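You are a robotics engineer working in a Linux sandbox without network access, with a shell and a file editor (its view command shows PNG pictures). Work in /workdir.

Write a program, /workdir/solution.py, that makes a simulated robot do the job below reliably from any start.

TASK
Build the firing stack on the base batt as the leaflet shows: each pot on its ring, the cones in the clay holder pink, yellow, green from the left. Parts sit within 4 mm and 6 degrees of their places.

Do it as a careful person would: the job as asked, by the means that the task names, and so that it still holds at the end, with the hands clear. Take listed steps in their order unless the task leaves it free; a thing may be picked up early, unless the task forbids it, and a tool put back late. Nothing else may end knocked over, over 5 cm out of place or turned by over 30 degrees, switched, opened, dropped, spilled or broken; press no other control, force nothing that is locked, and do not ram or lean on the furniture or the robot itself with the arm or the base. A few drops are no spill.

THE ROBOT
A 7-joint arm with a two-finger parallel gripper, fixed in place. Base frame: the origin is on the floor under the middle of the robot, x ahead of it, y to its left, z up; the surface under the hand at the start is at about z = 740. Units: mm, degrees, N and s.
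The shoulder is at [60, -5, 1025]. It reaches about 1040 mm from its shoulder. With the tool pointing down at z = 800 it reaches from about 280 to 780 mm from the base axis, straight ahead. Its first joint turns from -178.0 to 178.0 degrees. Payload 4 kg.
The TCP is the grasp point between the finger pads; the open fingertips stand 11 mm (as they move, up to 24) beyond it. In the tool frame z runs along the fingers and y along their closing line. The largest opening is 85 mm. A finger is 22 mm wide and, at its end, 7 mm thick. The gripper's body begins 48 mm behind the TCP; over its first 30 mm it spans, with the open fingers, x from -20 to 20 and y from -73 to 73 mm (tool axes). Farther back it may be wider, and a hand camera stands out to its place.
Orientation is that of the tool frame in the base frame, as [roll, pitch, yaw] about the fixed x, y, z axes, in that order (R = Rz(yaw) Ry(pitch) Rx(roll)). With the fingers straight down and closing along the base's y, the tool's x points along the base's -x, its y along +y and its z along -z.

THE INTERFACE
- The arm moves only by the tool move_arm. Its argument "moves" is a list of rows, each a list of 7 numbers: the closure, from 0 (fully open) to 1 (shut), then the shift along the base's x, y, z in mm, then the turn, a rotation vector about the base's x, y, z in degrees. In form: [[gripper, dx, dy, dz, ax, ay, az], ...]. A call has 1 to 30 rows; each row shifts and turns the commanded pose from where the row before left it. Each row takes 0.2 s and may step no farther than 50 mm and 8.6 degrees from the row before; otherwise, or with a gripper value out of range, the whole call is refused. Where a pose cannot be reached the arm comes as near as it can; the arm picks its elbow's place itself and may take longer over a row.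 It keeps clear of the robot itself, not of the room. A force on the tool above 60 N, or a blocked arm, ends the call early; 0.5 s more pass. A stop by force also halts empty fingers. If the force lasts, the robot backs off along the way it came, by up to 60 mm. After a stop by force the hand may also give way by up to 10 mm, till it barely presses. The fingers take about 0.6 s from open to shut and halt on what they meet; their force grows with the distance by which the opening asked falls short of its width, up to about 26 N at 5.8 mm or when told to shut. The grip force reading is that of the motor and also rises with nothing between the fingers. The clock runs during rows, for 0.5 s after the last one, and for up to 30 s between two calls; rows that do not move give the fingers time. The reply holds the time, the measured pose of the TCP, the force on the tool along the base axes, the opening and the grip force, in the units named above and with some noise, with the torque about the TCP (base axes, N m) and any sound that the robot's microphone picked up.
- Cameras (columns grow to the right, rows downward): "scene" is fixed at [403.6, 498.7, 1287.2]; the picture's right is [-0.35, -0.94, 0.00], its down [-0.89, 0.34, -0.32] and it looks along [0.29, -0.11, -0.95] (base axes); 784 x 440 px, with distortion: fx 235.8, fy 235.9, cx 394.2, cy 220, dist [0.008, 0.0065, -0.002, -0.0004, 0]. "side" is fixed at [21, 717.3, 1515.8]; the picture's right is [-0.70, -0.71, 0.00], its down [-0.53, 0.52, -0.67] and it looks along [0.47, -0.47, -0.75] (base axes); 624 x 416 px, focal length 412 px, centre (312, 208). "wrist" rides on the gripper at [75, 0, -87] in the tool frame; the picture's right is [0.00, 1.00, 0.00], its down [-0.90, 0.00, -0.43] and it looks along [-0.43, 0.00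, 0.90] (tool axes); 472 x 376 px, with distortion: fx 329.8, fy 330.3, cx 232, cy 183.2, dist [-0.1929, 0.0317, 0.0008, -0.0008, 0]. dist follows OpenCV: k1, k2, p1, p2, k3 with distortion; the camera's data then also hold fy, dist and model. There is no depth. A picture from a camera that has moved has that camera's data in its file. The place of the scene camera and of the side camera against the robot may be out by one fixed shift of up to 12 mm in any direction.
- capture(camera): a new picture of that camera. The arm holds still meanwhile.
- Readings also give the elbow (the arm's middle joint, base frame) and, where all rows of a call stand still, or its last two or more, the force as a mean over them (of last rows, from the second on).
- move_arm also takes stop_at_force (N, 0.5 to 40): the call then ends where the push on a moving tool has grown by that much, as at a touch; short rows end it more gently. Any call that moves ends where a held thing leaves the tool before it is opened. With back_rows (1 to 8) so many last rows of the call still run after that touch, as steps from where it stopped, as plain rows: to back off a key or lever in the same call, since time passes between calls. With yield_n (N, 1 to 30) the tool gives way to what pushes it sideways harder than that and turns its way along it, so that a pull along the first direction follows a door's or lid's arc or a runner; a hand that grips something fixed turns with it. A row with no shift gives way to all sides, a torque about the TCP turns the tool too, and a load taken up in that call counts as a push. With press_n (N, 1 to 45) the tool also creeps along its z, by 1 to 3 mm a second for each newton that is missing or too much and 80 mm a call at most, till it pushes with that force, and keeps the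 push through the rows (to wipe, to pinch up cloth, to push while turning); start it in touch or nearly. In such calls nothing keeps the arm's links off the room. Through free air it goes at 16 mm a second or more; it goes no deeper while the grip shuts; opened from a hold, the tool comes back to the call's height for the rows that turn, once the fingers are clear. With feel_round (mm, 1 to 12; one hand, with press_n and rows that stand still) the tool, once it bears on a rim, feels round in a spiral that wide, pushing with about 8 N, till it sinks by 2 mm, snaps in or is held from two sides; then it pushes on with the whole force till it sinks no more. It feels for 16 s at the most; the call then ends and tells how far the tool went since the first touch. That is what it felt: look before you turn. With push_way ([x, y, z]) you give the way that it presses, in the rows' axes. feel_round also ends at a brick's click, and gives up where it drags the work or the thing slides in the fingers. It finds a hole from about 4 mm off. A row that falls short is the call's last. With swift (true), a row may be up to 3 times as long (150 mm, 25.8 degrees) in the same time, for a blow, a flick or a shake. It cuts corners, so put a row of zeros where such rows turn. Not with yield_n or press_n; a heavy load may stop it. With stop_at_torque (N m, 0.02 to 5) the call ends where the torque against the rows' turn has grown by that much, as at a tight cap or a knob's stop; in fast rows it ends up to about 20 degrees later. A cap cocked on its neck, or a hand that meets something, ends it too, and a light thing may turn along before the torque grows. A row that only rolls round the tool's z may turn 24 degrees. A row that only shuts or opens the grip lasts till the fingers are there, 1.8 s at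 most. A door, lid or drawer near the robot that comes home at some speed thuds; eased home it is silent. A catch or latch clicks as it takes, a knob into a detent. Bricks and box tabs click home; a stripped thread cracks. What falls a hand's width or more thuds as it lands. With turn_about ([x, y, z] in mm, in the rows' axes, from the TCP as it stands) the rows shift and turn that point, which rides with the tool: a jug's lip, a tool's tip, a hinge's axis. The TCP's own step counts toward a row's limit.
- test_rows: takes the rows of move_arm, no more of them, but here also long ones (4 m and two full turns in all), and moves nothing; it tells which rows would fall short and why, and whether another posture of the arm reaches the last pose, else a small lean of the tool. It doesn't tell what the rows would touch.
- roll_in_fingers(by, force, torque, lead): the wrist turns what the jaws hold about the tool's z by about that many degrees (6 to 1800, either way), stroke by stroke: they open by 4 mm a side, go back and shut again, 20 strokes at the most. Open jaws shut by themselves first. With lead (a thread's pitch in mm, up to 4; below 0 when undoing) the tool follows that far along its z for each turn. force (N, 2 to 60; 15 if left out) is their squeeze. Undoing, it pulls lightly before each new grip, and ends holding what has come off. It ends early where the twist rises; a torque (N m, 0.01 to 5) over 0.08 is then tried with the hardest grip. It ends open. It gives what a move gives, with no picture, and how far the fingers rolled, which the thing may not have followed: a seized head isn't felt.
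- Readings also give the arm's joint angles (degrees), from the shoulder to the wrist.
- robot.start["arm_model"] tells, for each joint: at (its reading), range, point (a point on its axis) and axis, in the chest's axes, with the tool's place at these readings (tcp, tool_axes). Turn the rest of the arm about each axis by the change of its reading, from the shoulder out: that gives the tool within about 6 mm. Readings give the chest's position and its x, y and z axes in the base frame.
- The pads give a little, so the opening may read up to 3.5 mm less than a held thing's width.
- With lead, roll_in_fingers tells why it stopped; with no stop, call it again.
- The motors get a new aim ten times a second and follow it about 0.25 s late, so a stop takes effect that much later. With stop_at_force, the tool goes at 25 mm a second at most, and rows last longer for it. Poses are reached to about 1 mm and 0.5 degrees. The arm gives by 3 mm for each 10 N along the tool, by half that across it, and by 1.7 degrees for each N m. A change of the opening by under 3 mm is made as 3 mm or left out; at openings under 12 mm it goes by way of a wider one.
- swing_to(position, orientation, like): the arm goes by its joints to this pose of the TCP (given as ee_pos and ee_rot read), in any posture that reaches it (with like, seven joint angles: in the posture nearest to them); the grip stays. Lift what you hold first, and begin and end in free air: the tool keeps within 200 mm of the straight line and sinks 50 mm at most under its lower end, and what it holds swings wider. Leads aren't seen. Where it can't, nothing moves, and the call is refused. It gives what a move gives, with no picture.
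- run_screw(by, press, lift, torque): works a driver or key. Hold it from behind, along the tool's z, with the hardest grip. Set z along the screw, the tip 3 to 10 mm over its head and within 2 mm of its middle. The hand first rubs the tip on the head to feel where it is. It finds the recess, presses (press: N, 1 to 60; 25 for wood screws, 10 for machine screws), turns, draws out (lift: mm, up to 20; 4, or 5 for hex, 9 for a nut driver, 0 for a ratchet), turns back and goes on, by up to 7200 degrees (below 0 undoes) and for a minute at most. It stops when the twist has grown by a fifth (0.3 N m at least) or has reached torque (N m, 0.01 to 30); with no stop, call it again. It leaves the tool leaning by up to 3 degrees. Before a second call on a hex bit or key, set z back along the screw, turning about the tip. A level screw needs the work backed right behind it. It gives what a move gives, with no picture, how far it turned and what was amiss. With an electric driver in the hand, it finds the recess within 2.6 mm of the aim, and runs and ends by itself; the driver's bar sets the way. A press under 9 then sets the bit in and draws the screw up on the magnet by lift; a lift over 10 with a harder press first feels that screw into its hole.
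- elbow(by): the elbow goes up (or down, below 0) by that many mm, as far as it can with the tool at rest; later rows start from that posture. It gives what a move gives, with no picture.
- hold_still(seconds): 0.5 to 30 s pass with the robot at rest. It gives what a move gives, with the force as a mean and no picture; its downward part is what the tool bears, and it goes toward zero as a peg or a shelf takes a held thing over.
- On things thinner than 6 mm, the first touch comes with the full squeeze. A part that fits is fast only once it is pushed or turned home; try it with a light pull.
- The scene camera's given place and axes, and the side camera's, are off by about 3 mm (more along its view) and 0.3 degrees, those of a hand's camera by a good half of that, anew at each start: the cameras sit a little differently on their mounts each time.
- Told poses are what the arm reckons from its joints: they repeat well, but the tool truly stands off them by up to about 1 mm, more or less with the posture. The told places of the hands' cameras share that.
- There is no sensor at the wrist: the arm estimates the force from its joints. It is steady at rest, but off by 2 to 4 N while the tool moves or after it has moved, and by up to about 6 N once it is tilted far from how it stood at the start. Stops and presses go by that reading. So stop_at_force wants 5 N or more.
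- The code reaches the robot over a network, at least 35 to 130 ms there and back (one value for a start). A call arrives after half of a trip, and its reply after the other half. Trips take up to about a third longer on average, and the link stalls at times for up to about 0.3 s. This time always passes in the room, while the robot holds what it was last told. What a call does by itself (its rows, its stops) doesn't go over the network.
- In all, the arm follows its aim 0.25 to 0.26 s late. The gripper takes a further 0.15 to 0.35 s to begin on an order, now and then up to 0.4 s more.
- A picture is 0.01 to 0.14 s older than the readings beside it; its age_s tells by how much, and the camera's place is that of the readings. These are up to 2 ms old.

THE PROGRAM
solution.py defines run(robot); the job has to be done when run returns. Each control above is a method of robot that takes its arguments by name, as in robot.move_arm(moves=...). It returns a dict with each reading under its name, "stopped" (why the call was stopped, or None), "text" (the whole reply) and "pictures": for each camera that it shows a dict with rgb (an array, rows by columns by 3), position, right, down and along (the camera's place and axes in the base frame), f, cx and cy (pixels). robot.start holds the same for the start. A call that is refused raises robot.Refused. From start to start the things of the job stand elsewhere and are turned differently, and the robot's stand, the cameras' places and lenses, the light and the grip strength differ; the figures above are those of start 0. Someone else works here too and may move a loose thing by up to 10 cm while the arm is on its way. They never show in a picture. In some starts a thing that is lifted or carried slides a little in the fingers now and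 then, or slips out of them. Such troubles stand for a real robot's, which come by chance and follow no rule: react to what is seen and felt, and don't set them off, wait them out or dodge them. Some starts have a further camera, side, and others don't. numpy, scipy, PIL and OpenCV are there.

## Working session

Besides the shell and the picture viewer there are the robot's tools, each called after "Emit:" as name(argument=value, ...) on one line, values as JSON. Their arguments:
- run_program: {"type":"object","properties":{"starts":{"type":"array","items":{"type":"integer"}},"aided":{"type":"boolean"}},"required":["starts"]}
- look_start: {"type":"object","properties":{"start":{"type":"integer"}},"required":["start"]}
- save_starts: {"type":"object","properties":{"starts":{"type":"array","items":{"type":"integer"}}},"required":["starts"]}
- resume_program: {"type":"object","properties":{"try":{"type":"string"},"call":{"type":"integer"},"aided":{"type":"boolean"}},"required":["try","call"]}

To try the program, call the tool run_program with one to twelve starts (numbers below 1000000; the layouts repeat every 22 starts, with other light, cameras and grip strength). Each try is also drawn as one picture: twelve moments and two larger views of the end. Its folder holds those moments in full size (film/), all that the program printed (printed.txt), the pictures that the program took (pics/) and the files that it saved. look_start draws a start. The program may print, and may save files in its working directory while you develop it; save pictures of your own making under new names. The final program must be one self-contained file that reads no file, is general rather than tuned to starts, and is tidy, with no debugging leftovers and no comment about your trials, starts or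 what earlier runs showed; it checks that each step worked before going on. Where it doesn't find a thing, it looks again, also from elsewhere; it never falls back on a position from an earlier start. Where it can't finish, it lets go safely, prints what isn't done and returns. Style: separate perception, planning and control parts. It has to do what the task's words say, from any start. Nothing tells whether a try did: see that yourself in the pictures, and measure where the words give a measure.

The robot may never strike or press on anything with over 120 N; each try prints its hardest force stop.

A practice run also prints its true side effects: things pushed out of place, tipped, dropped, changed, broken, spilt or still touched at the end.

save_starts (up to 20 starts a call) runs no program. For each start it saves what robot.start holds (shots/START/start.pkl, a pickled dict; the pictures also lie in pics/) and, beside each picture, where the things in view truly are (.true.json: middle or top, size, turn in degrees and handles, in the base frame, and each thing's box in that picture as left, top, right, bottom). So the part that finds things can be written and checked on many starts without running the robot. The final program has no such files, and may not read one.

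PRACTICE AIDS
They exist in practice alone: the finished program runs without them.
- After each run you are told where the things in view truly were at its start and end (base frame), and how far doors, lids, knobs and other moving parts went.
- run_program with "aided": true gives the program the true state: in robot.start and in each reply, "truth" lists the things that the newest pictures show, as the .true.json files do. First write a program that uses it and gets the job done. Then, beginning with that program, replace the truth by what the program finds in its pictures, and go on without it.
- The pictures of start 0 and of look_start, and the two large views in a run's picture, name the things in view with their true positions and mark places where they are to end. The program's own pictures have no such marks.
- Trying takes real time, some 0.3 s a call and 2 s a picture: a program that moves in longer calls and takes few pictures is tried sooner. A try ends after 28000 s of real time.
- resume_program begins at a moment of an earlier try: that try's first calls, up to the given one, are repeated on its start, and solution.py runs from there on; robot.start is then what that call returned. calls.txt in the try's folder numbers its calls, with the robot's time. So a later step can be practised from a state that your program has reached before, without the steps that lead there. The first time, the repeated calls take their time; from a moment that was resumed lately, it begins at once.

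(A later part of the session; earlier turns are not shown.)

View /workdir/v/a.png

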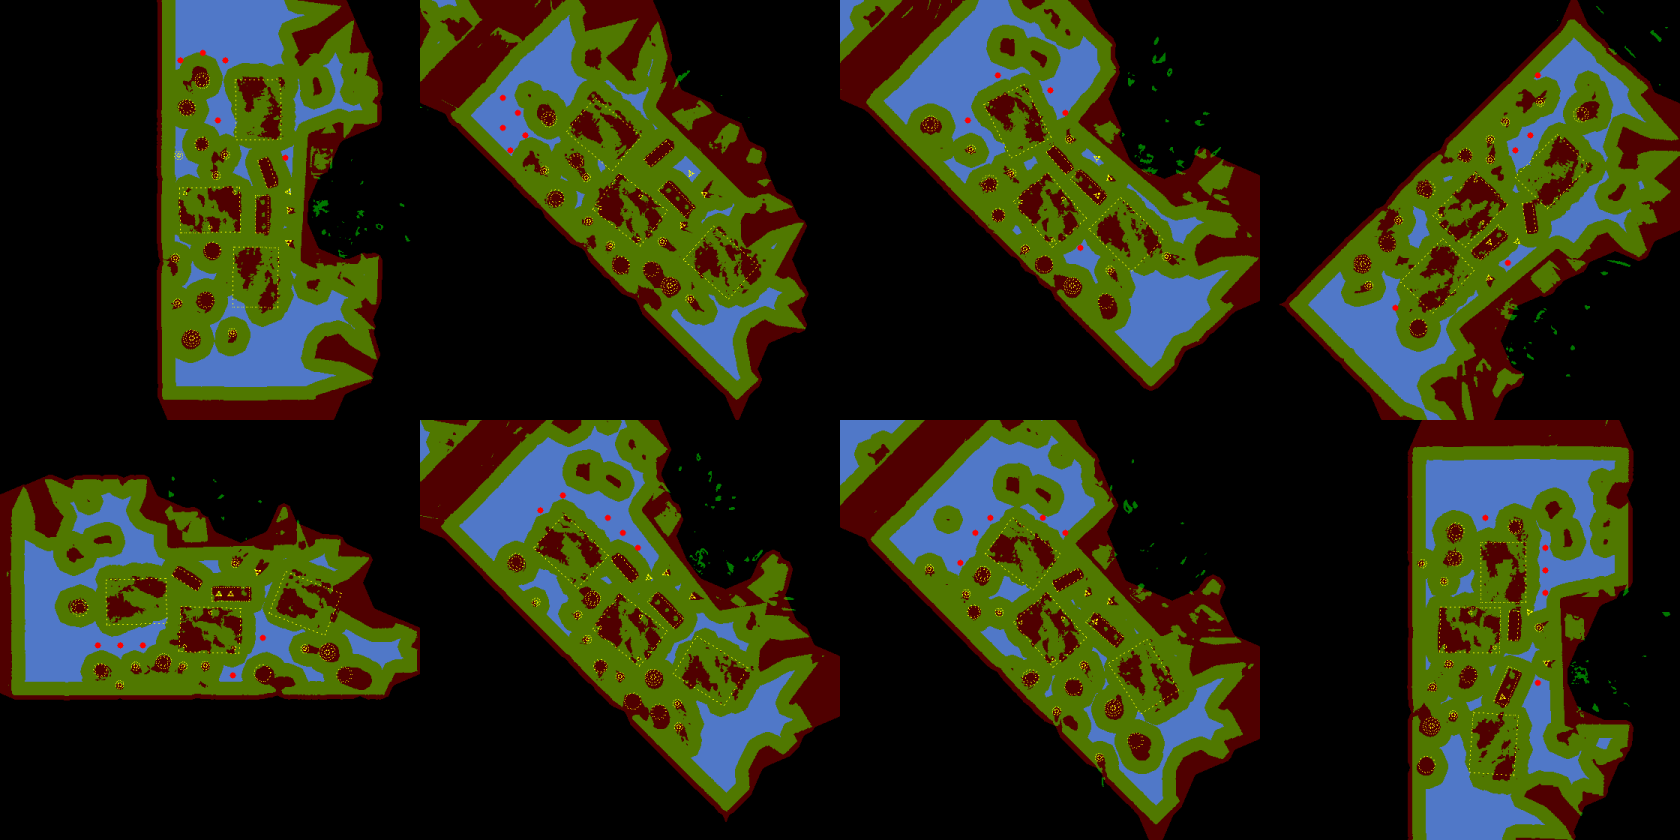

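```bash
cd /workdir && ls && wc -l src/*.py devtail.py && cat src/a_geometry.py src/b_hand.py src/b_parts.py
```

```text
a.txt
b.txt
build.sh
core0.py
dev.py
devtail.py
ev.py
geo.py
lab.py
main_explore.py
main_survey.py
p_flat.pkl
pics
runs
sheet.py
shots
solution.py
src
src_v1
start0
t1.py
t10.py
t11.py
t2.py
t3.py
t4.py
t5.py
t6.py
t7.py
t8.py
t9.py
tl.py
v
  236 src/a_geometry.py
   38 src/b_hand.py
  155 src/b_parts.py
   98 src/c_view.py
  143 src/c_xfit.py
  194 src/c_yfind.py
   70 src/d_kinematics.py
  190 src/e_planner.py
   75 src/f_arm.py
  403 src/g_builder.py
   70 devtail.py
 1672 total
"""Builds the firing stack on the base batt, part by part, as the leaflet shows.

Every part has a small solid model. Perception fits these models to the hand camera's pictures,
planning picks grasps and paths that the arm reaches without touching anything, and control
carries each part over, feels it home and looks whether it sits right. Units: mm, degrees, N.
"""
import collections
import functools
import itertools
from dataclasses import dataclass, replace

import cv2
import numpy as np
from scipy.spatial.transform import Rotation

# ======================================================================================
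# Geometry
# ======================================================================================

UP = np.array([0.0, 0.0, 1.0])


def pose(position=(0, 0, 0), turn=(0, 0, 0)):
    """A 4x4 transform from a position and a rotation vector."""
    matrix = np.eye(4)
    matrix[:3, :3] = cv2.Rodrigues(np.radians(np.array(turn, float)))[0]
    matrix[:3, 3] = position
    return matrix


def upright(x, y, z, yaw=0.0):
    return pose((x, y, z), (0, 0, yaw))


def inverse(matrix):
    result = np.eye(4)
    result[:3, :3] = matrix[:3, :3].T
    result[:3, 3] = -matrix[:3, :3].T @ matrix[:3, 3]
    return result


def apply(matrix, points):
    return np.asarray(points, float) @ matrix[:3, :3].T + matrix[:3, 3]


def shifted(matrix, shift):
    result = matrix.copy()
    result[:3, 3] += shift
    return result


def turn_of(matrix):
    return Rotation.from_matrix(matrix[:3, :3]).as_rotvec(degrees=True)


def between(start, end, fraction):
    result = pose(turn=turn_of(end @ inverse(start)) * fraction) @ start
    result[:3, 3] = start[:3, 3] + (end[:3, 3] - start[:3, 3]) * fraction
    return result


def yaw_of(matrix):
    return np.degrees(np.arctan2(matrix[1, 0], matrix[0, 0]))


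def angle_between(a, b):
    return np.degrees(np.arccos(np.clip(np.dot(a, b), -1, 1)))


def tilt_of(matrix):
    return angle_between(matrix[:3, 2], UP)


def wrap(angle, period=360.0):
    return (angle + period / 2) % period - period / 2


def unit(vectors):
    return vectors / np.maximum(np.linalg.norm(vectors, axis=-1, keepdims=True), 1e-9)


def heading(yaw):
    return np.array([np.cos(np.radians(yaw)), np.sin(np.radians(yaw)), 0.0])


def rectangle(width, depth, chamfer=0.0):
    x, y, c = width / 2, depth / 2, chamfer
    if not c:
        return np.array([(x, -y), (x, y), (-x, y), (-x, -y)], float)
    return np.array([(x, c - y), (x, y - c), (x - c, y), (c - x, y),
                     (-x, y - c), (-x, c - y), (c - x, -y), (x - c, -y)], float)


TRIANGLE = np.array([heading(a)[:2] for a in (90, 210, 330)]) / np.sqrt(3)  # side 1, tip to +y


def edge_samples(points, tangents, first, second, painted=False):
    """Rows of: point, direction, the normals of the two faces that meet there, painted flag."""
    count = len(points)
    columns = [np.broadcast_to(c, (count, 3)) for c in (points, tangents, first, second)]
    return np.column_stack(columns + [np.full(count, float(painted))])


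class Loft:
    """A convex outline (a unit circle if None) that is scaled along z by (z, scale) levels."""

    def __init__(self, levels, outline=None, at=(0, 0), spacing=2.5):
        self.z, self.scale = np.array(levels, float).T
        self.outline, self.at, self.spacing = outline, np.array([*at, 0.0]), spacing
        self.slopes = np.diff(self.scale) / np.maximum(np.diff(self.z), 1e-6)
        if outline is not None:
            self.sides = np.roll(outline, -1, 0) - outline
            self.normals = unit(self.sides[:, ::-1] * (1, -1))
            self.offsets = (self.normals * outline).sum(1)

    def gap(self, points):
        """Roughly the distance of each point from the solid; below zero inside."""
        local = points - self.at
        z = local[..., 2]
        scale = np.interp(z, self.z, self.scale)
        if self.outline is None:
            side = np.hypot(local[..., 0], local[..., 1]) - scale
        else:
            side = (local[..., :2] @ self.normals.T - scale[..., None] * self.offsets).max(-1)
        end = np.maximum(self.z[0] - z, z - self.z[-1])
        return np.where((side > 0) & (end > 0), np.hypot(side, end), np.maximum(side, end))

    def ring(self, level):
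        """Points round one level, their outward directions and their unscaled offsets."""
        scale = self.scale[level]
        if self.outline is None:
            count = max(16, int(2 * np.pi * scale / self.spacing))
            outward = np.array([heading(a)[:2] for a in np.arange(count) * 360 / count])
            flat, offsets = outward * scale, np.ones(count)
        else:
            counts = np.round(np.linalg.norm(self.sides, axis=1) * scale / self.spacing).astype(int)
            side = np.repeat(np.arange(len(counts)), counts)
            along = np.concatenate([(np.arange(n) + 0.5) / max(n, 1) for n in counts])
            flat = (self.outline[side] + self.sides[side] * along[:, None]) * scale
            outward, offsets = self.normals[side], self.offsets[side]
        points = np.column_stack([flat, np.full(len(flat), self.z[level])]) + self.at
        return points, np.column_stack([outward, np.zeros(len(flat))]), offsets

    def wall(self, band, outward, offsets):
        """Normals of the wall between two levels, or of an end face."""
        if band < 0 or band >= len(self.slopes):
            return -UP if band < 0 else UP
        return unit(outward - np.multiply.outer(offsets, UP) * self.slopes[band])

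    def heights(self, band):
        count = int(round((self.z[band + 1] - self.z[band]) / self.spacing))
        return self.z[band] + (np.arange(count) + 0.5) / max(count, 1) * np.diff(self.z)[band]

    def edges(self):
        found = []
        for level in range(len(self.z)):
            points, outward, offsets = self.ring(level)
            found.append(edge_samples(points, np.cross(UP, outward), self.wall(level - 1, outward, offsets),
                                      self.wall(level, outward, offsets)))
        if self.outline is not None:
            normals = np.column_stack([self.normals, np.zeros(len(self.normals))])
            for band, corner in itertools.product(range(len(self.slopes)), range(len(normals))):
                walls = self.wall(band, normals, self.offsets)
                found.append(self.rib(band, self.outline[corner], walls[corner - 1], walls[corner]))
        return np.vstack(found)

    def rib(self, band, direction, first, second):
        z = self.heights(band)
        points = np.column_stack([np.outer(np.interp(z, self.z, self.scale), direction), z]) + self.at
        return edge_samples(points, unit(np.append(direction * self.slopes[band], 1.0)), first, second)

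    def limbs(self, eye):
        """Where the line of sight grazes a round wall."""
        found = [np.zeros((0, 13))]
        if self.outline is not None:
            return found[0]
        local = eye - self.at
        for band, slope in enumerate(self.slopes):
            cosine = (self.scale[band] + slope * (local[2] - self.z[band])) / (np.hypot(*local[:2]) + 1e-9)
            if abs(cosine) < 0.98:
                for sign in (1, -1):
                    outward = heading(np.degrees(np.arctan2(local[1], local[0]) + sign * np.arccos(cosine)))
                    normal, sight = self.wall(band, outward, 1.0), 0.2 * unit(local)
                    found.append(self.rib(band, outward[:2], normal + sight, normal - sight))
        return np.vstack(found)

    def mouth(self, painted=False):
        """The top rim, as the edge of a hollow or as a painted line."""
        points, outward, _ = self.ring(-1)
        return edge_samples(points, np.cross(UP, outward), UP, UP if painted else -outward, painted)


class Shape:
    """Solids less hollows, with painted lines; the origin is the middle of the underside."""

    def __init__(self, solids, hollows=(), lines=()):
        self.solids, self.hollows = solids, hollows
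        self.fixed = np.vstack([s.edges() for s in solids] + [h.mouth() for h in hollows]
                               + [line.mouth(painted=True) for line in lines])
        self.surface = np.vstack([s.edges()[:, :3] for s in solids])
        self.box = np.array([self.surface.min(0), self.surface.max(0)])
        self.height = self.box[1, 2]
        self.radius = np.linalg.norm(self.surface[:, :2], axis=1).max()
        self.middle = self.height / 2 * UP
        self.bound = np.hypot(self.radius, self.height / 2)

    def gap(self, points):
        gap = np.min([s.gap(points) for s in self.solids], axis=0)
        for hollow in self.hollows:
            depth = np.minimum(points[..., 2], (hollow.z[0] + hollow.z[-1]) / 2)
            gap = np.maximum(gap, -hollow.gap(np.concatenate([points[..., :2], depth[..., None]], -1)))
        return gap

    def hides(self, points, eye):
        """Which of the points (in the shape's frame) this shape hides from the eye."""
        sight = unit(eye - points)
        bounds = (self.box[:, None] - points) / np.where(np.abs(sight) < 1e-9, 1e-9, sight)
        enter, leave = np.maximum(bounds.min(0).max(1), 1.0), bounds.max(0).min(1)
        hidden = enter < leave
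        if hidden.any():
            steps = np.linspace(enter[hidden], leave[hidden], int((leave - enter).max() / 2.5) + 3).T
            rays = points[hidden, None] + sight[hidden, None] * steps[..., None]
            hidden[hidden] = (self.gap(rays) < -0.3).any(1)
        return hidden

    def outline(self, eye):
        """The edge samples that show from the eye."""
        samples = np.vstack([self.fixed] + [s.limbs(eye) for s in self.solids])
        sight = unit(eye - samples[:, :3])
        first, second = ((samples[:, i:i + 3] * sight).sum(1) > 0 for i in (6, 9))
        sharp = (samples[:, 6:9] * samples[:, 9:12]).sum(1) < 0.6
        shows = (first != second) | (first & (sharp | (samples[:, 12] > 0)))
        shows &= np.abs((samples[:, 3:6] * sight).sum(1)) < 0.97
        samples = samples[shows]
        return samples[~self.hides(samples[:, :3], eye)]

# ======================================================================================
# Models: the hand
# ======================================================================================

FULL_OPENING = 85.0
CAMERA_MOUNT = pose((75, 0, -87), (0, -25.5, 0)) @ pose(turn=(0, 0, 90))


def finger_reach(opening):
    """How far the fingertips stand beyond the TCP; they swing on 57 mm links."""
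    return 24.5 - 57.15 + np.sqrt(57.15 ** 2 - ((opening - 12) / 2) ** 2)


def bar(start, end, half_thickness, half_width, spacing):
    """Surface points of a box that runs between two (y, z) places of the tool frame."""
    start, end = np.array([0, *start], float), np.array([0, *end], float)
    half_axes = np.array([(half_width, 0, 0), np.cross((half_thickness, 0, 0), unit(end - start)), (end - start) / 2])
    ticks = [np.linspace(-1, 1, int(np.ceil(2 * np.linalg.norm(axis) / spacing)) + 1) for axis in half_axes]
    grid = np.stack(np.meshgrid(*ticks), -1).reshape(-1, 3)
    return (start + end) / 2 + grid[np.abs(grid).max(1) == 1] @ half_axes


@functools.lru_cache(maxsize=None)
def finger_links(opening):
    """The convex pieces of both fingers as point clouds; the two pads come first."""
    y, z = opening / 2, finger_reach(opening)
    pieces = [bar((y + 3.6, z), (y + 3.6, z - 38), 3.6, 11, 4),
              bar((y + 8, z - 8), (y + 15, z - 48), 6, 8, 5),
              bar((y + 9, z - 43), (11, -86), 7, 19.5, 8),
              bar((y + 2, z - 46), (y + 33, z - 51), 8, 13.5, 8),
              bar((y + 26, z - 48), (61, -96), 8, 13.5, 8)]
    return [piece * (1, side, 1) for piece in pieces for side in (1, -1)]


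HAND_BODY = np.vstack([bar((0, -76), (0, -200), 42, 38, 14),
                       bar((0, -78), (0, -124), 17, 21, 10) + (80, 0, 0),
                       bar((0, -78), (0, -126), 20, 11, 10) - (49, 0, 0),
                       bar((0, -165), (0, -205), 45, 25, 15) + (66, 0, 0)])
# ======================================================================================
# Models: the parts and the leaflet's steps
# ======================================================================================

TABLE_HEIGHT = 740.0
PEGS = [(-83, -57), (83, -57), (0, 58)]
RINGS = [(-66.2, 24.2), (66.2, 24.2)]
HOLDER_PLACE = (0, -49.2)
SOCKETS = [(-30, -3.1), (0, -3.1), (30, -3.1)]


@dataclass(eq=False)
class Kind:
    """What a sort of part looks like and where it is gripped."""
    name: str
    shape: Shape
    tint: tuple               # log red over green and green over blue, against the table
    brightness: tuple         # range of log brightness, against the table
    period: int = 0           # the turn after which it looks the same; 0 for round things
    raised: float = 0.0       # how high its stand holds it over the table
    grip_width: float = 0.0
    grip_heights: tuple = ()  # where the fingertips may be, best first
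    grip_yaws: tuple = tuple(range(0, 360, 15))
    tip: float = 0.0          # by how much it tips over when it falls on its side

    @property
    def on_side(self):
        """Its pose when it lies on a level top, with its middle over the origin."""
        tipped = pose(turn=(self.tip, 0, 0)) @ pose(-self.shape.middle)
        return shifted(tipped, -apply(tipped, self.shape.surface)[:, 2].min() * UP)

    def twins(self, place):
        """The poses in which it fills the same place."""
        return [place @ upright(0, 0, 0, turn) for turn in range(0, 360, self.period or 15)]

    def nearest_twin(self, place, actual):
        turn = yaw_of(inverse(place) @ actual)
        return place @ upright(0, 0, 0, turn - wrap(turn, self.period) if self.period else turn)


@dataclass(eq=False)
class Part:
    kind: Kind
    pose: np.ndarray

    @property
    def middle(self):
        return apply(self.pose, self.kind.shape.middle)

    @property
    def surface(self):
        return apply(self.pose, self.kind.shape.surface)

    @property
    def fallen(self):
        return tilt_of(self.pose) > 45

    def gap(self, points):
        return self.kind.shape.gap(apply(inverse(self.pose), points))


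def agrees(kind, actual, place, shift, turn, height=4.0):
    """Whether a part's pose is within these limits of a place."""
    place = kind.nearest_twin(place, actual)
    offset = actual[:3, 3] - place[:3, 3]
    return (np.linalg.norm(offset[:2]) < shift and abs(offset[2]) < height
            and np.linalg.norm(turn_of(inverse(place) @ actual)) < turn)


def pot(levels, bore, floor=5):
    return Shape([Loft(levels)], [Loft([(floor, bore), (levels[-1][0], bore)])])


def prop(length):
    peg = Loft([(length, 6.5), (length + 14, 6.5), (length + 16, 4.7)], spacing=1.5)
    return Shape([Loft([(0, 13.5), (length, 13.5)], spacing=2), peg])


def slab(width, depth, height, at=(0, 0), chamfer=0.0, floor=0.0):
    return Loft([(floor, 1), (height, 1)], rectangle(width, depth, chamfer), at, spacing=3)


def rings(height):
    return [Loft([(0, 28), (height, 28)], at=at) for at in RINGS]


BATT_SHAPE = Shape([slab(200, 150, 16)] + [Loft([(16, 6), (22.5, 6), (24, 4.5)], at=at) for at in PEGS],
                   lines=rings(17.2) + [slab(101, 37, 17.2, HOLDER_PLACE)])
SHELF_SHAPE = Shape([slab(200, 150, 8)], [Loft([(-1, 8.2), (8, 8.2)], at=at, spacing=1.5) for at in PEGS]
                    + [slab(24, 48, 8, (x, 0), chamfer=2, floor=-1) for x in (-22, 22)], rings(9.2))
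HOLDER_SHAPE = Shape([slab(96, 32, 14)], [Loft([(5, 22.1), (14, 22.1)], TRIANGLE, at, 1.5) for at in SOCKETS])
RACK_SHAPE = Shape([slab(124, 44, 12)], [Loft([(-1, 12), (12, 12)], at=(x, 0)) for x in (-40, 0, 40)])
CONE_SHAPE = Shape([Loft([(0, 18.6), (9.6, 19.5), (58, 7.85)], TRIANGLE, spacing=1.5)])
DISH_SHAPE = Shape([Loft([(0, 26.5), (2, 28), (11, 28)])], [Loft([(5, 22), (9, 22)]), Loft([(9, 22), (11, 24)])])
LID_SHAPE = Shape([Loft([(0, 18.5), (2, 20), (7, 20)]), Loft([(7, 27), (10, 27)]),
                   Loft([(10, 7), (24, 9), (27, 7)], spacing=1.5)])
JAR_SHAPE = pot([(0, 22), (4.5, 26), (42, 26)], 22)
VASE_SHAPE = pot([(0, 18), (12.3, 25), (42, 25), (54.7, 13.5), (66, 15)], 10.9)
BOWL_SHAPE = pot([(0, 16), (6, 17.5), (14.4, 26), (36, 28)], 24.1, floor=8)
CUP_SHAPE = pot([(0, 17.6), (5, 21), (38.7, 23)], 18.9)

DARK, MIDDLING, LIGHT = (-1.1, -0.2), (-1.0, 0.05), (-0.15, 0.6)
BATT = Kind("batt", BATT_SHAPE, (-0.05, -0.08), LIGHT, period=360)
RACK = Kind("cone rack", RACK_SHAPE, (0.13, 0.15), MIDDLING, period=180)
SHELF = Kind("shelf", SHELF_SHAPE, (-0.05, -0.08), LIGHT, period=360, raised=18,
             grip_width=20, grip_heights=(-3,), grip_yaws=(90, 270))
HOLDER = Kind("cone holder", HOLDER_SHAPE, (0.43, 0.1), MIDDLING, period=360,
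              grip_width=32, grip_heights=(3,), grip_yaws=(0, 180))
CONES = [Kind(name + " cone", CONE_SHAPE, tint, MIDDLING, period=120,
              grip_width=17, grip_heights=(22, 30), grip_yaws=tuple(range(30, 360, 60)), tip=94)
         for name, tint in (("pink", (0.37, -0.25)), ("yellow", (0.06, 0.7)), ("green", (-0.53, 0.07)))]
JAR = Kind("jar", JAR_SHAPE, (-0.4, -0.4), MIDDLING, grip_width=52, grip_heights=(12, 22, 30), tip=90)
LID = Kind("lid", LID_SHAPE, (-0.54, -0.48), MIDDLING, grip_width=18, grip_heights=(13,))
VASE = Kind("vase", VASE_SHAPE, (-0.42, 0.02), MIDDLING, grip_width=50, grip_heights=(22, 30), tip=90)
BOWL = Kind("bowl", BOWL_SHAPE, (0.4, -0.02), MIDDLING, grip_width=56, grip_heights=(15, 22), tip=85)
CUP = Kind("cup", CUP_SHAPE, (0.06, 0.42), MIDDLING, grip_width=46, grip_heights=(12, 20, 28), tip=87)
DISH = Kind("dish", DISH_SHAPE, (-0.08, -0.15), LIGHT, grip_width=56, grip_heights=(3,))
TALL_PROP = Kind("tall prop", prop(78), (0.13, 0.05), DARK, grip_width=27, grip_heights=(50, 60), tip=90)
SHORT_PROP = Kind("short prop", prop(50), (-0.09, -0.17), DARK, grip_width=27, grip_heights=(24, 34), tip=90)

LOOSE_THINGS = [SHELF, SHELF, HOLDER, RACK, LID, JAR, VASE, BOWL, CUP, DISH,
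                *[TALL_PROP] * 3, *[SHORT_PROP] * 3, *CONES]


@dataclass(eq=False)
class Step:
    """One part of the leaflet and its place in the frame of an earlier part."""
    name: str
    kind: Kind
    base: str
    place: tuple
    entry: float = 0.0  # how far it sinks onto a peg or into a socket
    follow: float = 0.5  # how much of its base's error it takes over

    @property
    def on_batt(self):
        """Its place in the batt's frame."""
        return sum((step.on_batt for step in STEPS if step.name == self.base), np.array(self.place, float))


CORNERS = ("left", "right", "back")
STEPS = [
    Step("holder", HOLDER, "batt", (*HOLDER_PLACE, 16)),
    *[Step(kind.name, kind, "holder", (*socket, 5), 9, follow=1) for kind, socket in zip(CONES, SOCKETS)],
    Step("jar", JAR, "batt", (*RINGS[0], 16)),
    Step("vase", VASE, "batt", (*RINGS[1], 16)),
    Step("lid", LID, "jar", (0, 0, 35), 7),
    *[Step(corner + " tall prop", TALL_PROP, "batt", (*peg, 16), 8) for corner, peg in zip(CORNERS, PEGS)],
    Step("lower shelf", SHELF, "batt", (0, 0, 94), 16),
    Step("dish", DISH, "lower shelf", (*RINGS[0], 8)),
    Step("cup", CUP, "lower shelf", (*RINGS[1], 8)),
    Step("bowl", BOWL, "dish", (0, 0, 5), 6),
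    *[Step(corner + " short prop", SHORT_PROP, corner + " tall prop", (0, 0, 86), 8) for corner in CORNERS],
    Step("top shelf", SHELF, "batt", (0, 0, 152), 16),
]
```

```bash
cd /workdir && cat src/c_view.py src/c_xfit.py
```

```text
# ======================================================================================
# Perception: pictures
# ======================================================================================

PICTURE_SIZE = (560, 430)
PICTURE_MIDDLE = np.array(PICTURE_SIZE) / 2


def log_colours(rgb):
    """Brightness, red over green and green over blue, as logarithms."""
    mix = np.array([[1 / 3, 1 / 3, 1 / 3], [1, -1, 0], [0, 1, -1]], np.float32)
    return cv2.transform(np.log(np.maximum(rgb, 0) + 4), mix)


def sample(image, pixels, method=cv2.INTER_LINEAR):
    return cv2.remap(image, pixels.astype(np.float32), None, method)


@dataclass
class Eye:
    """What is learnt about the hand camera: its place, focal length and colour cast."""
    mount: np.ndarray
    zoom: float = 1.0
    table_warmth: float = 0.3


class View:
    """One picture of the hand camera, freed of lens distortion, and where it was taken."""

    def __init__(self, picture, tool, opening, eye):
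        self.tool, self.eye, self.focal = tool, eye, picture["f"]
        told = np.array([[self.focal, 0, picture["cx"] - 0.5], [0, picture.get("fy", self.focal), picture["cy"] - 0.5],
                         [0, 0, 1]])
        distortion = np.array(picture.get("dist", np.zeros(5)), float)
        ideal = np.array([[self.focal, 0, PICTURE_MIDDLE[0]], [0, self.focal, PICTURE_MIDDLE[1]], [0, 0, 1]])
        source = cv2.initUndistortRectifyMap(told, distortion, None, ideal, PICTURE_SIZE, cv2.CV_32FC2)[0]
        smooth = cv2.GaussianBlur(picture["rgb"].astype(np.float32), (0, 0), 0.7)
        self.rgb = cv2.remap(smooth, source, None, cv2.INTER_CUBIC, borderMode=cv2.BORDER_REPLICATE)
        self.free = ((source > 2) & (source < np.array(smooth.shape[1::-1]) - 3)).all(-1).astype(np.float32)
        for link in finger_links(round(opening)):
            hull = cv2.convexHull(self.pixels(apply(inverse(eye.mount), link)).round().astype(np.int32))
            cv2.fillConvexPoly(self.free, hull, 0)
            cv2.polylines(self.free, [hull], True, 0, 5)

    @property
    def camera(self):
        return self.tool @ self.eye.mount

    @property
    def lens(self):
        focal = self.focal * self.eye.zoom
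        return np.array([[focal, 0, PICTURE_MIDDLE[0]], [0, focal, PICTURE_MIDDLE[1]], [0, 0, 1]])

    def pixels(self, points):
        """Where points of the camera's frame show."""
        return points[..., :2] / np.maximum(points[..., 2:], 1) * (self.focal * self.eye.zoom) + PICTURE_MIDDLE

    def project(self, points):
        return self.pixels(apply(inverse(self.camera), points))

    def shows(self, pixels):
        return sample(self.free, pixels.reshape(1, -1, 2), cv2.INTER_NEAREST).reshape(pixels.shape[:-1]) > 0

    def warmth(self):
        return cv2.blur(log_colours(self.rgb)[..., 1:].sum(-1), (5, 5)) * self.free

    @property
    def wood(self):
        """Which pixels have the colour of the table."""
        return np.abs(self.warmth - self.eye.table_warmth) < 0.12

    def table_share(self, points):
        """How many of these points of the table's plane lie on the table."""
        return float(sample(self.wood.astype(np.float32), self.project(points)[None]).mean())

    def tones(self):
        """Log colours against those of the table, which takes out exposure and colour cast."""
        colours = log_colours(self.rgb)
        return colours - np.median(colours[self.wood if self.wood.any() else self.free > 0], axis=0)

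    def slopes(self):
        """Products of the colour gradients, from which the contrast across any line follows."""
        smooth = cv2.GaussianBlur(self.rgb, (0, 0), 1.0)
        across, down = (cv2.Sobel(smooth, -1, *order, scale=0.25) for order in ((1, 0), (0, 1)))
        return np.dstack([(a * b).sum(-1) for a, b in ((across, across), (across, 2 * down), (down, down))])

    def likeness(self, kind):
        """How much each pixel has the colour of this kind of part, from 0 to 1."""
        brightness, first, second = cv2.split(self.tones)
        strength = np.hypot(*kind.tint)
        along = (first * kind.tint[0] + second * kind.tint[1]) / strength ** 2
        across = (first * kind.tint[1] - second * kind.tint[0]) / strength / (0.045 + 0.15 * strength)
        low, high = kind.brightness
        return (np.interp(along, (0.25, 0.7, 1.6, 2.4), (0, 1, 1, 0)) * np.exp(-across ** 2 / 2)
                * np.interp(brightness, (low - 0.4, low, high, high + 0.15), (0, 1, 1, 0))).astype(np.float32)
# ======================================================================================
# Perception: fitting a model's edges to pictures
# ======================================================================================

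class Trace:
    """The edges of a part that one view shows, with their places and normals in the picture."""

    def __init__(self, view, part, others=()):
        self.view, self.part = view, part
        eye = view.camera[:3, 3]
        samples = part.kind.shape.outline(apply(inverse(part.pose), eye))
        points = apply(part.pose, samples[:, :3])
        self.whole = len(samples)
        visible = view.shows(view.project(points)) if len(points) else np.zeros(0, bool)
        for other in others:
            if other is not part and visible.any():
                frame = inverse(other.pose)
                visible[visible] = ~other.kind.shape.hides(apply(frame, points[visible]), apply(frame, eye))
        samples, points = samples[visible], points[visible]
        self.points, self.painted = samples[:, :3], samples[:, 12] > 0
        self.pixels = view.project(points)
        self.along = unit(view.project(points + 0.1 * samples[:, 3:6] @ part.pose[:3, :3].T) - self.pixels)
        self.normals = self.along[:, ::-1] * (1, -1)

    def __len__(self):
        return len(self.points)

    def contrasts(self, poses):
        """For each pose of the part, how much contrast lies across its edges in all."""
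        pick = slice(None, None, len(self) // 200 + 1)
        frames = inverse(self.view.camera) @ poses
        pixels = self.view.pixels(self.points[pick] @ frames[:, :3, :3].transpose(0, 2, 1) + frames[:, None, :3, 3])
        u, v = self.normals[pick].T
        contrast = np.sqrt(np.abs((sample(self.view.slopes, pixels) * np.column_stack([u * u, u * v, v * v])).sum(-1)))
        return (contrast / (contrast + 20)).mean(1) * len(self)

    def match(self, reach):
        """Pairs each sample with the best edge of the picture within `reach` pixels across it."""
        offsets = np.arange(-reach - 2, reach + 2.01, 0.5)
        lines = self.pixels[:, None] + self.normals[:, None] * offsets[:, None]
        profile = sum(sample(self.view.rgb, lines + self.along[:, None] * k, cv2.INTER_CUBIC) for k in (-1, 0, 1)) / 3
        grey = profile.mean(-1)
        step = np.linalg.norm(profile[:, 5:-3] - profile[:, 3:-5], axis=-1)
        line = np.maximum((grey[:, :-8] + grey[:, 8:]) / 2 - grey[:, 4:-4], 0)
        response = np.where(self.painted[:, None], line, step)
        before, here, after = response[:, :-2], response[:, 1:-1], response[:, 2:]
        peaks = here * ((here >= before) & (here > after))
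        best = np.arange(len(self)), np.argmax(peaks * np.exp(-0.5 * (offsets[5:-5] / reach) ** 2), axis=1)
        bend = np.minimum(before[best] - 2 * here[best] + after[best], -1e-6)
        self.weights = np.clip((peaks[best] - 3) / 12, 0, 1)
        offset = offsets[5:-5][best[1]] + np.clip(0.25 * (before[best] - after[best]) / bend, -0.25, 0.25)
        self.targets = self.pixels + self.normals * offset[:, None]
        return self

    def tinted(self):
        """The share of the edges that have the part's colour on one side."""
        sides = self.pixels + self.normals * np.array([-3, -1.5, 1.5, 3])[:, None, None]
        return float(sample(self.view.likeness(self.part.kind), sides).max(0).mean())

    def misfit(self, in_camera):
        return ((self.view.pixels(apply(in_camera, self.points)) - self.targets) * self.normals).sum(1)


def solve(misfit, weights, guess, spreads, reach):
    """One robust Gauss-Newton step for unknowns that are expected near zero, within their spreads."""
    errors = misfit(guess)
    slopes = np.column_stack([(misfit(guess + nudge) - errors) / 0.01 for nudge in np.eye(len(guess)) * 0.01])
    step, stiffness = np.zeros(len(guess)), 1 / spreads ** 2
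    for tolerance in reach * np.array([1.0, 0.6, 0.4, 0.3, 0.3]):
        trust = weights / (1 + ((errors + slopes @ step) / tolerance) ** 2) ** 2
        normal = slopes.T @ (slopes * trust[:, None]) + np.diag(stiffness)
        step = -np.linalg.solve(normal, slopes.T @ (trust * errors) + stiffness * guess)
    return guess + step, errors + slopes @ step


def moved(part_pose, middle, change):
    """The pose after a shift and a turn about the part's middle, both along the base's axes."""
    return pose(middle + change[:3], change[3:]) @ pose(-middle) @ part_pose


def traces_of(part, views, others):
    return [trace for trace in (Trace(view, part, others) for view in views) if len(trace) > 10]


def refine(group, views, others, spreads, reaches=(3, 2, 1.5)):
    """Fits parts that move as one to the views. Returns the share of their edges that the views confirm."""
    origins, middle = {part: part.pose for part in group}, group[0].middle
    change, support = np.zeros(6), 0.0
    for reach in reaches:
        traces = [trace.match(reach) for part in group for trace in traces_of(part, views, others)]
        if not traces:
            return 0.0
        cameras = [inverse(trace.view.camera) for trace in traces]
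        weights = np.concatenate([trace.weights for trace in traces])

        def misfit(x):
            motion = moved(np.eye(4), middle, x)
            return np.concatenate([trace.misfit(camera @ motion @ origins[trace.part])
                                   for trace, camera in zip(traces, cameras)])

        change, errors = solve(misfit, weights, change, np.array(spreads, float), reach)
        support = float(np.mean(weights * np.exp(-errors ** 2)))
        for part in group:
            part.pose = moved(origins[part], middle, change)
    return support


def slide_search(part, views, others, reach, turns=(0,), axes=np.eye(3)[:2]):
    """Moves the part to the shift (along two axes) and turn at which its edges meet most contrast."""
    distance = min(np.linalg.norm(view.camera[:3, 3] - part.middle) for view in views)
    ticks = np.linspace(-reach, reach, 2 * int(np.ceil(reach / (distance / 250))) + 1)
    shifts = np.stack(np.meshgrid(ticks, ticks), -1).reshape(-1, 2) @ axes
    best = (0.0, part.pose)
    for turn in turns:
        trial = Part(part.kind, moved(part.pose, part.middle, np.array([0, 0, 0, *np.cross(*axes) * turn])))
        traces = traces_of(trial, views, [other for other in others if other is not part])
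        if traces:
            poses = np.repeat(trial.pose[None], len(shifts), 0)
            poses[:, :3, 3] += shifts
            scores = sum(trace.contrasts(poses) for trace in traces) / (sum(map(len, traces)) + 10)
            best = max(best, (scores.max(), poses[scores.argmax()]), key=lambda entry: entry[0])
    part.pose = best[1]


def calibrate(batt, views, eye):
    """Fits the batt and the camera's true place and focal length to views from several sides."""
    origin, middle, mount = shifted(batt.pose, (TABLE_HEIGHT - batt.pose[2, 3]) * UP), batt.middle, eye.mount
    spreads = np.array([10, 10, 0.8, 0.1, 0.1, 10, 2, 2, 2, 0.3, 0.3, 0.3, 0.6] + [0.35, 0.35, 0.2] * len(views))
    change = np.zeros(len(spreads))

    def adopt(x):
        batt.pose, eye.mount, eye.zoom = moved(origin, middle, x[:6]), mount @ pose(x[6:9], x[9:12]), 1 + x[12] / 100

    def misfit(x):
        adopt(x)
        sway = dict(zip(views, x[13:].reshape(-1, 3)))
        return np.concatenate([trace.misfit(inverse(trace.view.camera) @ shifted(batt.pose, sway[trace.view]))
                               for trace in traces])

    for reach in (6, 4, 3, 2):
        traces = [trace.match(reach) for trace in traces_of(batt, views, ())]
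        change, _ = solve(misfit, np.concatenate([trace.weights for trace in traces]), change, spreads, reach)
        adopt(change)
```

```bash
cd /workdir && cat src/c_yfind.py src/d_kinematics.py
```

```text
# ======================================================================================
# Perception: finding and following parts
# ======================================================================================

# How far a fit may shift (x, y, z) and turn (about x, y, z) a part, as standard deviations.
RESTING = (10, 10, 0.3, 0.1, 0.1, 10)
ASKEW = (10, 10, 6, 8, 8, 10)
SETTLED = (1.5, 1.5, 0.3, 0.1, 0.1, 1.5)
GRIPPED = (2, 2, 0.2, 0.7, 0.7, 5)
IN_HAND = (1, 1, 0.6, 1.5, 1.5, 3)
SLID = (4, 4, 4, 6, 6, 6)
SET_DOWN = (3, 3, 1.5, 1, 1, 5)

# The share of a part's edges that a picture shows where the part is, and where it is not.
CONFIRMED, GONE = 0.33, 0.22


def section(shape, attitude, height, ticks):
    """Which cells of a level grid lie inside the shape at this height."""
    cells = np.stack(np.meshgrid(ticks, ticks, [height]), -1)[:, :, 0]
    return shape.gap(apply(inverse(attitude), cells)) < 0


class ColourMap:
    """Pictures laid over a level grid, to find where a colour fills a part's volume."""

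    def __init__(self, views, table, middle, reach, cell):
        self.views, self.cell = views, cell
        self.corner, self.size = np.array(middle[:2]) - reach, int(2 * reach / cell)
        self.bare = self.depth(self.layer([view.wood for view in views], table) > 0.5)
        self.on_table = self.depth(self.depth(self.bare < 10) < 140) > 115

    def depth(self, cells):
        """How far inside the marked area each cell lies."""
        return cv2.distanceTransform(cells.astype(np.uint8), cv2.DIST_L2, 3) * self.cell

    def layer(self, images, height):
        """The mean, over each cell, of what the images show at this height."""
        total, count = np.zeros((2, self.size, self.size), np.float32)
        grid = np.array([[self.cell, 0, self.corner[0]], [0, self.cell, self.corner[1]], [0, 0, height], [0, 0, 1]])
        flags = cv2.INTER_LINEAR | cv2.WARP_INVERSE_MAP
        for view, image in zip(self.views, images):
            mapping = view.lens @ inverse(view.camera)[:3] @ grid
            total += cv2.warpPerspective(image * view.free, mapping, total.shape, flags=flags)
            count += cv2.warpPerspective(view.free, mapping, total.shape, flags=flags)
        return total / (count + 0.01)

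    def bare_spots(self, radius):
        """The middles of patches of bare table."""
        return self.corner + np.argwhere(self.bare[::10, ::10] > radius)[:, ::-1] * 10 * self.cell

    def candidates(self, kind, attitude, floor, period, count):
        """The likeliest poses, with their scores, of a part that rests in this attitude at this height."""
        shape = kind.shape
        surface = apply(attitude, shape.surface)
        half = int((np.linalg.norm(surface[:, :2], axis=1).max() + 12) / self.cell)
        ticks = np.arange(-half, half + 1) * self.cell
        heights = np.arange(surface[:, 2].max() - 0.5, surface[:, 2].min(), -2.0)
        areas = np.array([section(shape, attitude, height, ticks).sum() for height in heights])
        heights = heights[np.argmax(areas > 0.3 * areas.max())::9][:3]
        images = [view.likeness(kind) for view in self.views]
        layers = [self.layer(images, floor + height) for height in heights]
        yaws = np.arange(0, period, np.clip(500 / half / self.cell, 4, 30)) if period else np.zeros(1)
        best, best_yaw = np.zeros((2, self.size, self.size), np.float32)
        for yaw in yaws:
            sections = [section(shape, upright(0, 0, 0, yaw) @ attitude, height, ticks) for height in heights]
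            distance = self.depth(~sections[0])
            surround = (distance > 4) & (distance < 12)
            score = np.mean([cv2.filter2D(layer, -1, inside / np.float32(max(inside.sum(), 1)))
                             for layer, inside in zip(layers, sections)], axis=0)
            score -= cv2.filter2D(layers[0], -1, surround / np.float32(surround.sum()))
            best_yaw[score > best] = yaw
            best = np.maximum(best, score * self.on_table)
        for _ in range(count):
            row, column = np.unravel_index(best.argmax(), best.shape)
            if best[row, column] > 0.08:
                x, y = self.corner + np.array([column, row]) * self.cell
                yield float(best[row, column]), upright(x, y, floor, best_yaw[row, column]) @ attitude
            cv2.circle(best, (int(column), int(row)), int(max(0.7 * shape.radius, 16) / self.cell), 0, -1)


def best_views(views, part, count=4):
    """The views that show most of a part from nearest by."""
    points = part.surface[::7]
    worth = [view.shows(view.project(points)).mean() ** 2 / np.linalg.norm(view.camera[:3, 3] - part.middle)
             for view in views]
    return [views[i] for i in np.argsort(worth)[::-1][:count] if worth[i] > 0.25 * max(worth)]


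def overlap(part, other):
    """Whether a part would lie in another, or in its stand."""
    points = part.surface[::3]
    return np.mean(other.gap(np.vstack([points, points + other.kind.raised * UP])) < -3) > 0.03


class Scene:
    """The table, the parts that have been found on it, and where they are."""

    def __init__(self):
        self.eye = Eye(CAMERA_MOUNT)
        self.table = TABLE_HEIGHT
        self.parts = []
        self.bare_spots = []

    def learn_table(self, views):
        """Takes the table's colour from views that show much of it."""
        warmth = max(np.percentile(view.warmth[view.free > 0], 80) for view in views)
        self.eye.table_warmth = float(np.clip(warmth, 0.28, 0.55))

    def colour_map(self, views, middle, reach=700):
        return ColourMap(views, self.table, middle, reach, 2.5 if reach > 400 else 2.0)

    def lacking(self):
        kinds = list(LOOSE_THINGS)
        for part in self.parts:
            if part.kind in kinds:
                kinds.remove(part.kind)
        return kinds

    def has_room(self, part):
        return not any(overlap(part, other) for other in self.parts)

    def guesses(self, kind, colours, count, floor, fallen=False):
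        """Parts that may be there, each with a measure of how well colour and edges agree."""
        period = 180 if fallen else {120: 0, 360: 180}.get(kind.period, kind.period)
        turns = {0: [0], 120: range(0, 120, 15), 180: [-3, 0, 3], 360: [-3, 0, 3, 177, 180, 183]}[kind.period]
        attitude, turns = (kind.on_side, [*range(-10, 11, 5), *range(170, 191, 5)]) if fallen else (np.eye(4), turns)
        for colour, guess in colours.candidates(kind, attitude, floor, period, count):
            part = Part(kind, guess)
            views = best_views(colours.views, part)
            if views and self.has_room(part):
                slide_search(part, views, self.parts, 4 + kind.shape.radius / 15 + 6 * fallen, turns)
                yield colour, refine([part], views, self.parts, RESTING), part

    def discover(self, kinds, colours):
        """Adds one upright part for each of these kinds that the pictures show."""
        for kind in dict.fromkeys(kinds):
            wanted = kinds.count(kind)
            guesses = self.guesses(kind, colours, wanted + 4, self.table + kind.raised)
            for colour, support, part in sorted(guesses, key=lambda guess: -guess[0] * guess[1]):
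                if wanted and colour * support > 0.12 and self.has_room(part):
                    self.parts.append(part)
                    wanted -= 1

    def search(self, kind, colours):
        """Poses, best first, for a part that may stand or lie on the table or on a plate."""
        floors = [(self.table + height, None) for height in {0.0, kind.raised}]
        floors += [(plate.pose[2, 3] + plate.kind.shape.solids[0].z[-1], plate)
                   for plate in self.parts if plate.kind in (BATT, SHELF)]
        found = []
        for (floor, plate), fallen in itertools.product(floors, {False, bool(kind.tip)}):
            for colour, support, part in self.guesses(kind, colours, 3, floor, fallen):
                borne = plate is None or plate.gap(np.append(part.middle[:2], floor)) < 13
                if borne and colour * support > 0.05:
                    found.append((np.sqrt(colour) * support, part.pose))
        return [guess for _, guess in sorted(found, key=lambda entry: -entry[0])]

    def track(self, part, views, spreads, reach=0.0, turns=(0,), axes=np.eye(3)[:2]):
        """Follows a part from where it was last known; it stays there unless the views confirm the fit."""
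        others = [other for other in self.parts if other is not part]
        best = Part(part.kind, part.pose)
        support = refine([best], views, others, spreads)
        if reach:
            searched = Part(part.kind, part.pose)
            slide_search(searched, views, others, reach, turns, axes)
            rival = refine([searched], views, others, spreads)
            if rival > support + 0.02:
                best, support = searched, rival
        if support > CONFIRMED:
            part.pose = best.pose
        return support

    def track_together(self, group, views):
        """Follows parts that move as one. Returns False if the views show that they are not there."""
        if sum(len(trace) for part in group for trace in traces_of(part, views, self.parts)) < 150:
            return True
        before = [part.pose for part in group]
        support = refine(group, views, self.parts, SETTLED, (5, 3, 2, 1.5))
        if support < CONFIRMED:
            for part, earlier in zip(group, before):
                part.pose = earlier
        return support > GONE

    def has_colour(self, part, views):
        return any(trace.tinted() > 0.25 for trace in traces_of(part, views, self.parts))

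    def plain_views(self, part, views):
        """The views that show nearly all of a part from near by."""
        near = [view for view in views if np.linalg.norm(part.middle - view.camera[:3, 3]) < 340]
        return [trace.view for trace in traces_of(part, near, self.parts) if len(trace) > max(30, 0.7 * trace.whole)]

    def is_gone(self, part, view):
        """Whether the view should show the part plainly, and does not."""
        return bool(self.plain_views(part, [view])) and self.track(part, [view], RESTING, 4) < GONE
# ======================================================================================
# Planning: the arm
# ======================================================================================

TOOL_DOWN = np.diag([-1.0, 1.0, -1.0, 1.0])
UPPER_ARM, FOREARM, WRIST_TO_TCP = 420.8, 314.4, 309.0


def tool_pose(position, yaw, lean=0.0):
    """The fingers point down, the camera looks toward `yaw`; a lean raises the camera's side."""
    return upright(*position, yaw) @ pose(turn=(0, lean, 0)) @ TOOL_DOWN


class Kinematics:
    """What the arm reaches with its elbow up, and paths that swing round its shoulder."""

    def __init__(self, start):
        foot, shoulder = start["arm_model"]["point"][:2]
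        self.shoulder = np.array(start["chest position"]) + (foot[0], foot[1], shoulder[2])

    def polar(self, tool):
        """Azimuth, radius, height, spin (0..360, 180 in the wrist's middle) and lean of a pose."""
        offset = tool[:3, 3] - self.shoulder
        azimuth = np.degrees(np.arctan2(offset[1], offset[0]))
        local = upright(0, 0, 0, -azimuth) @ tool @ TOOL_DOWN
        lean = unit(np.cross(UP, local[:3, 2])) * tilt_of(local)
        spin = yaw_of(pose(turn=-lean) @ local) % 360
        return np.array([azimuth, np.hypot(*offset[:2]), tool[2, 3], spin, *lean[:2]])

    def from_polar(self, azimuth, radius, height, spin, lean_x=0.0, lean_y=0.0):
        base = upright(*self.shoulder[:2], 0, azimuth)
        return base @ pose((radius, 0, height), (lean_x, lean_y, 0)) @ tool_pose((0, 0, 0), spin)

    def posture(self, tool):
        """The distance from shoulder to wrist, the wrist's bend and its roll."""
        along = tool[:3, 2]
        wrist = tool[:3, 3] - WRIST_TO_TCP * along - self.shoulder
        span = np.linalg.norm(wrist)
        cosine = (span ** 2 + FOREARM ** 2 - UPPER_ARM ** 2) / (2 * span * FOREARM)
        slope = np.arcsin(wrist[2] / span) - np.arccos(np.clip(cosine, -1, 1))
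        outward = unit(wrist * (1, 1, 0))
        forearm = outward * np.cos(slope) + UP * np.sin(slope)
        hinge = unit(np.cross(along, forearm))
        bend = angle_between(forearm, along) * np.sign(np.dot(hinge, np.cross(outward, UP)))
        return span, bend, np.degrees(np.arctan2(-hinge @ tool[:3, 0], hinge @ tool[:3, 1]))

    def strain(self, tool):
        """Zero for an easy pose, about one near the arm's limits, infinite beyond them."""
        span, bend, roll = self.posture(tool)
        spin = self.polar(tool)[3] - 180
        if not 290 < span < 722 or not 8 < bend < 112 or max(abs(roll), abs(spin)) > 158:
            return np.inf
        beyond = ((span - 680) / 40, (330 - span) / 40, (28 - bend) / 15, (max(abs(roll), abs(spin)) - 110) / 35)
        return float(np.sum(np.maximum(beyond, 0) ** 2))

    def drawn_in(self, tool):
        """The pose, drawn toward the shoulder until the arm reaches it."""
        outward = unit((tool[:3, 3] - self.shoulder) * (1, 1, 0))
        for _ in range(60):
            if self.posture(tool)[0] < 722:
                break
            tool = shifted(tool, -4 * outward)
        return tool

    def swing(self, start, end, spin=None):
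        """Poses from start to end round the shoulder; `spin` tells how far the wrist is wound."""
        first, last = self.polar(start), self.polar(end)
        if spin is not None:
            first[3] = spin + wrap(first[3] - spin)
        return [self.from_polar(*(first + (last - first) * k)) for k in np.linspace(0, 1, 25)]
```

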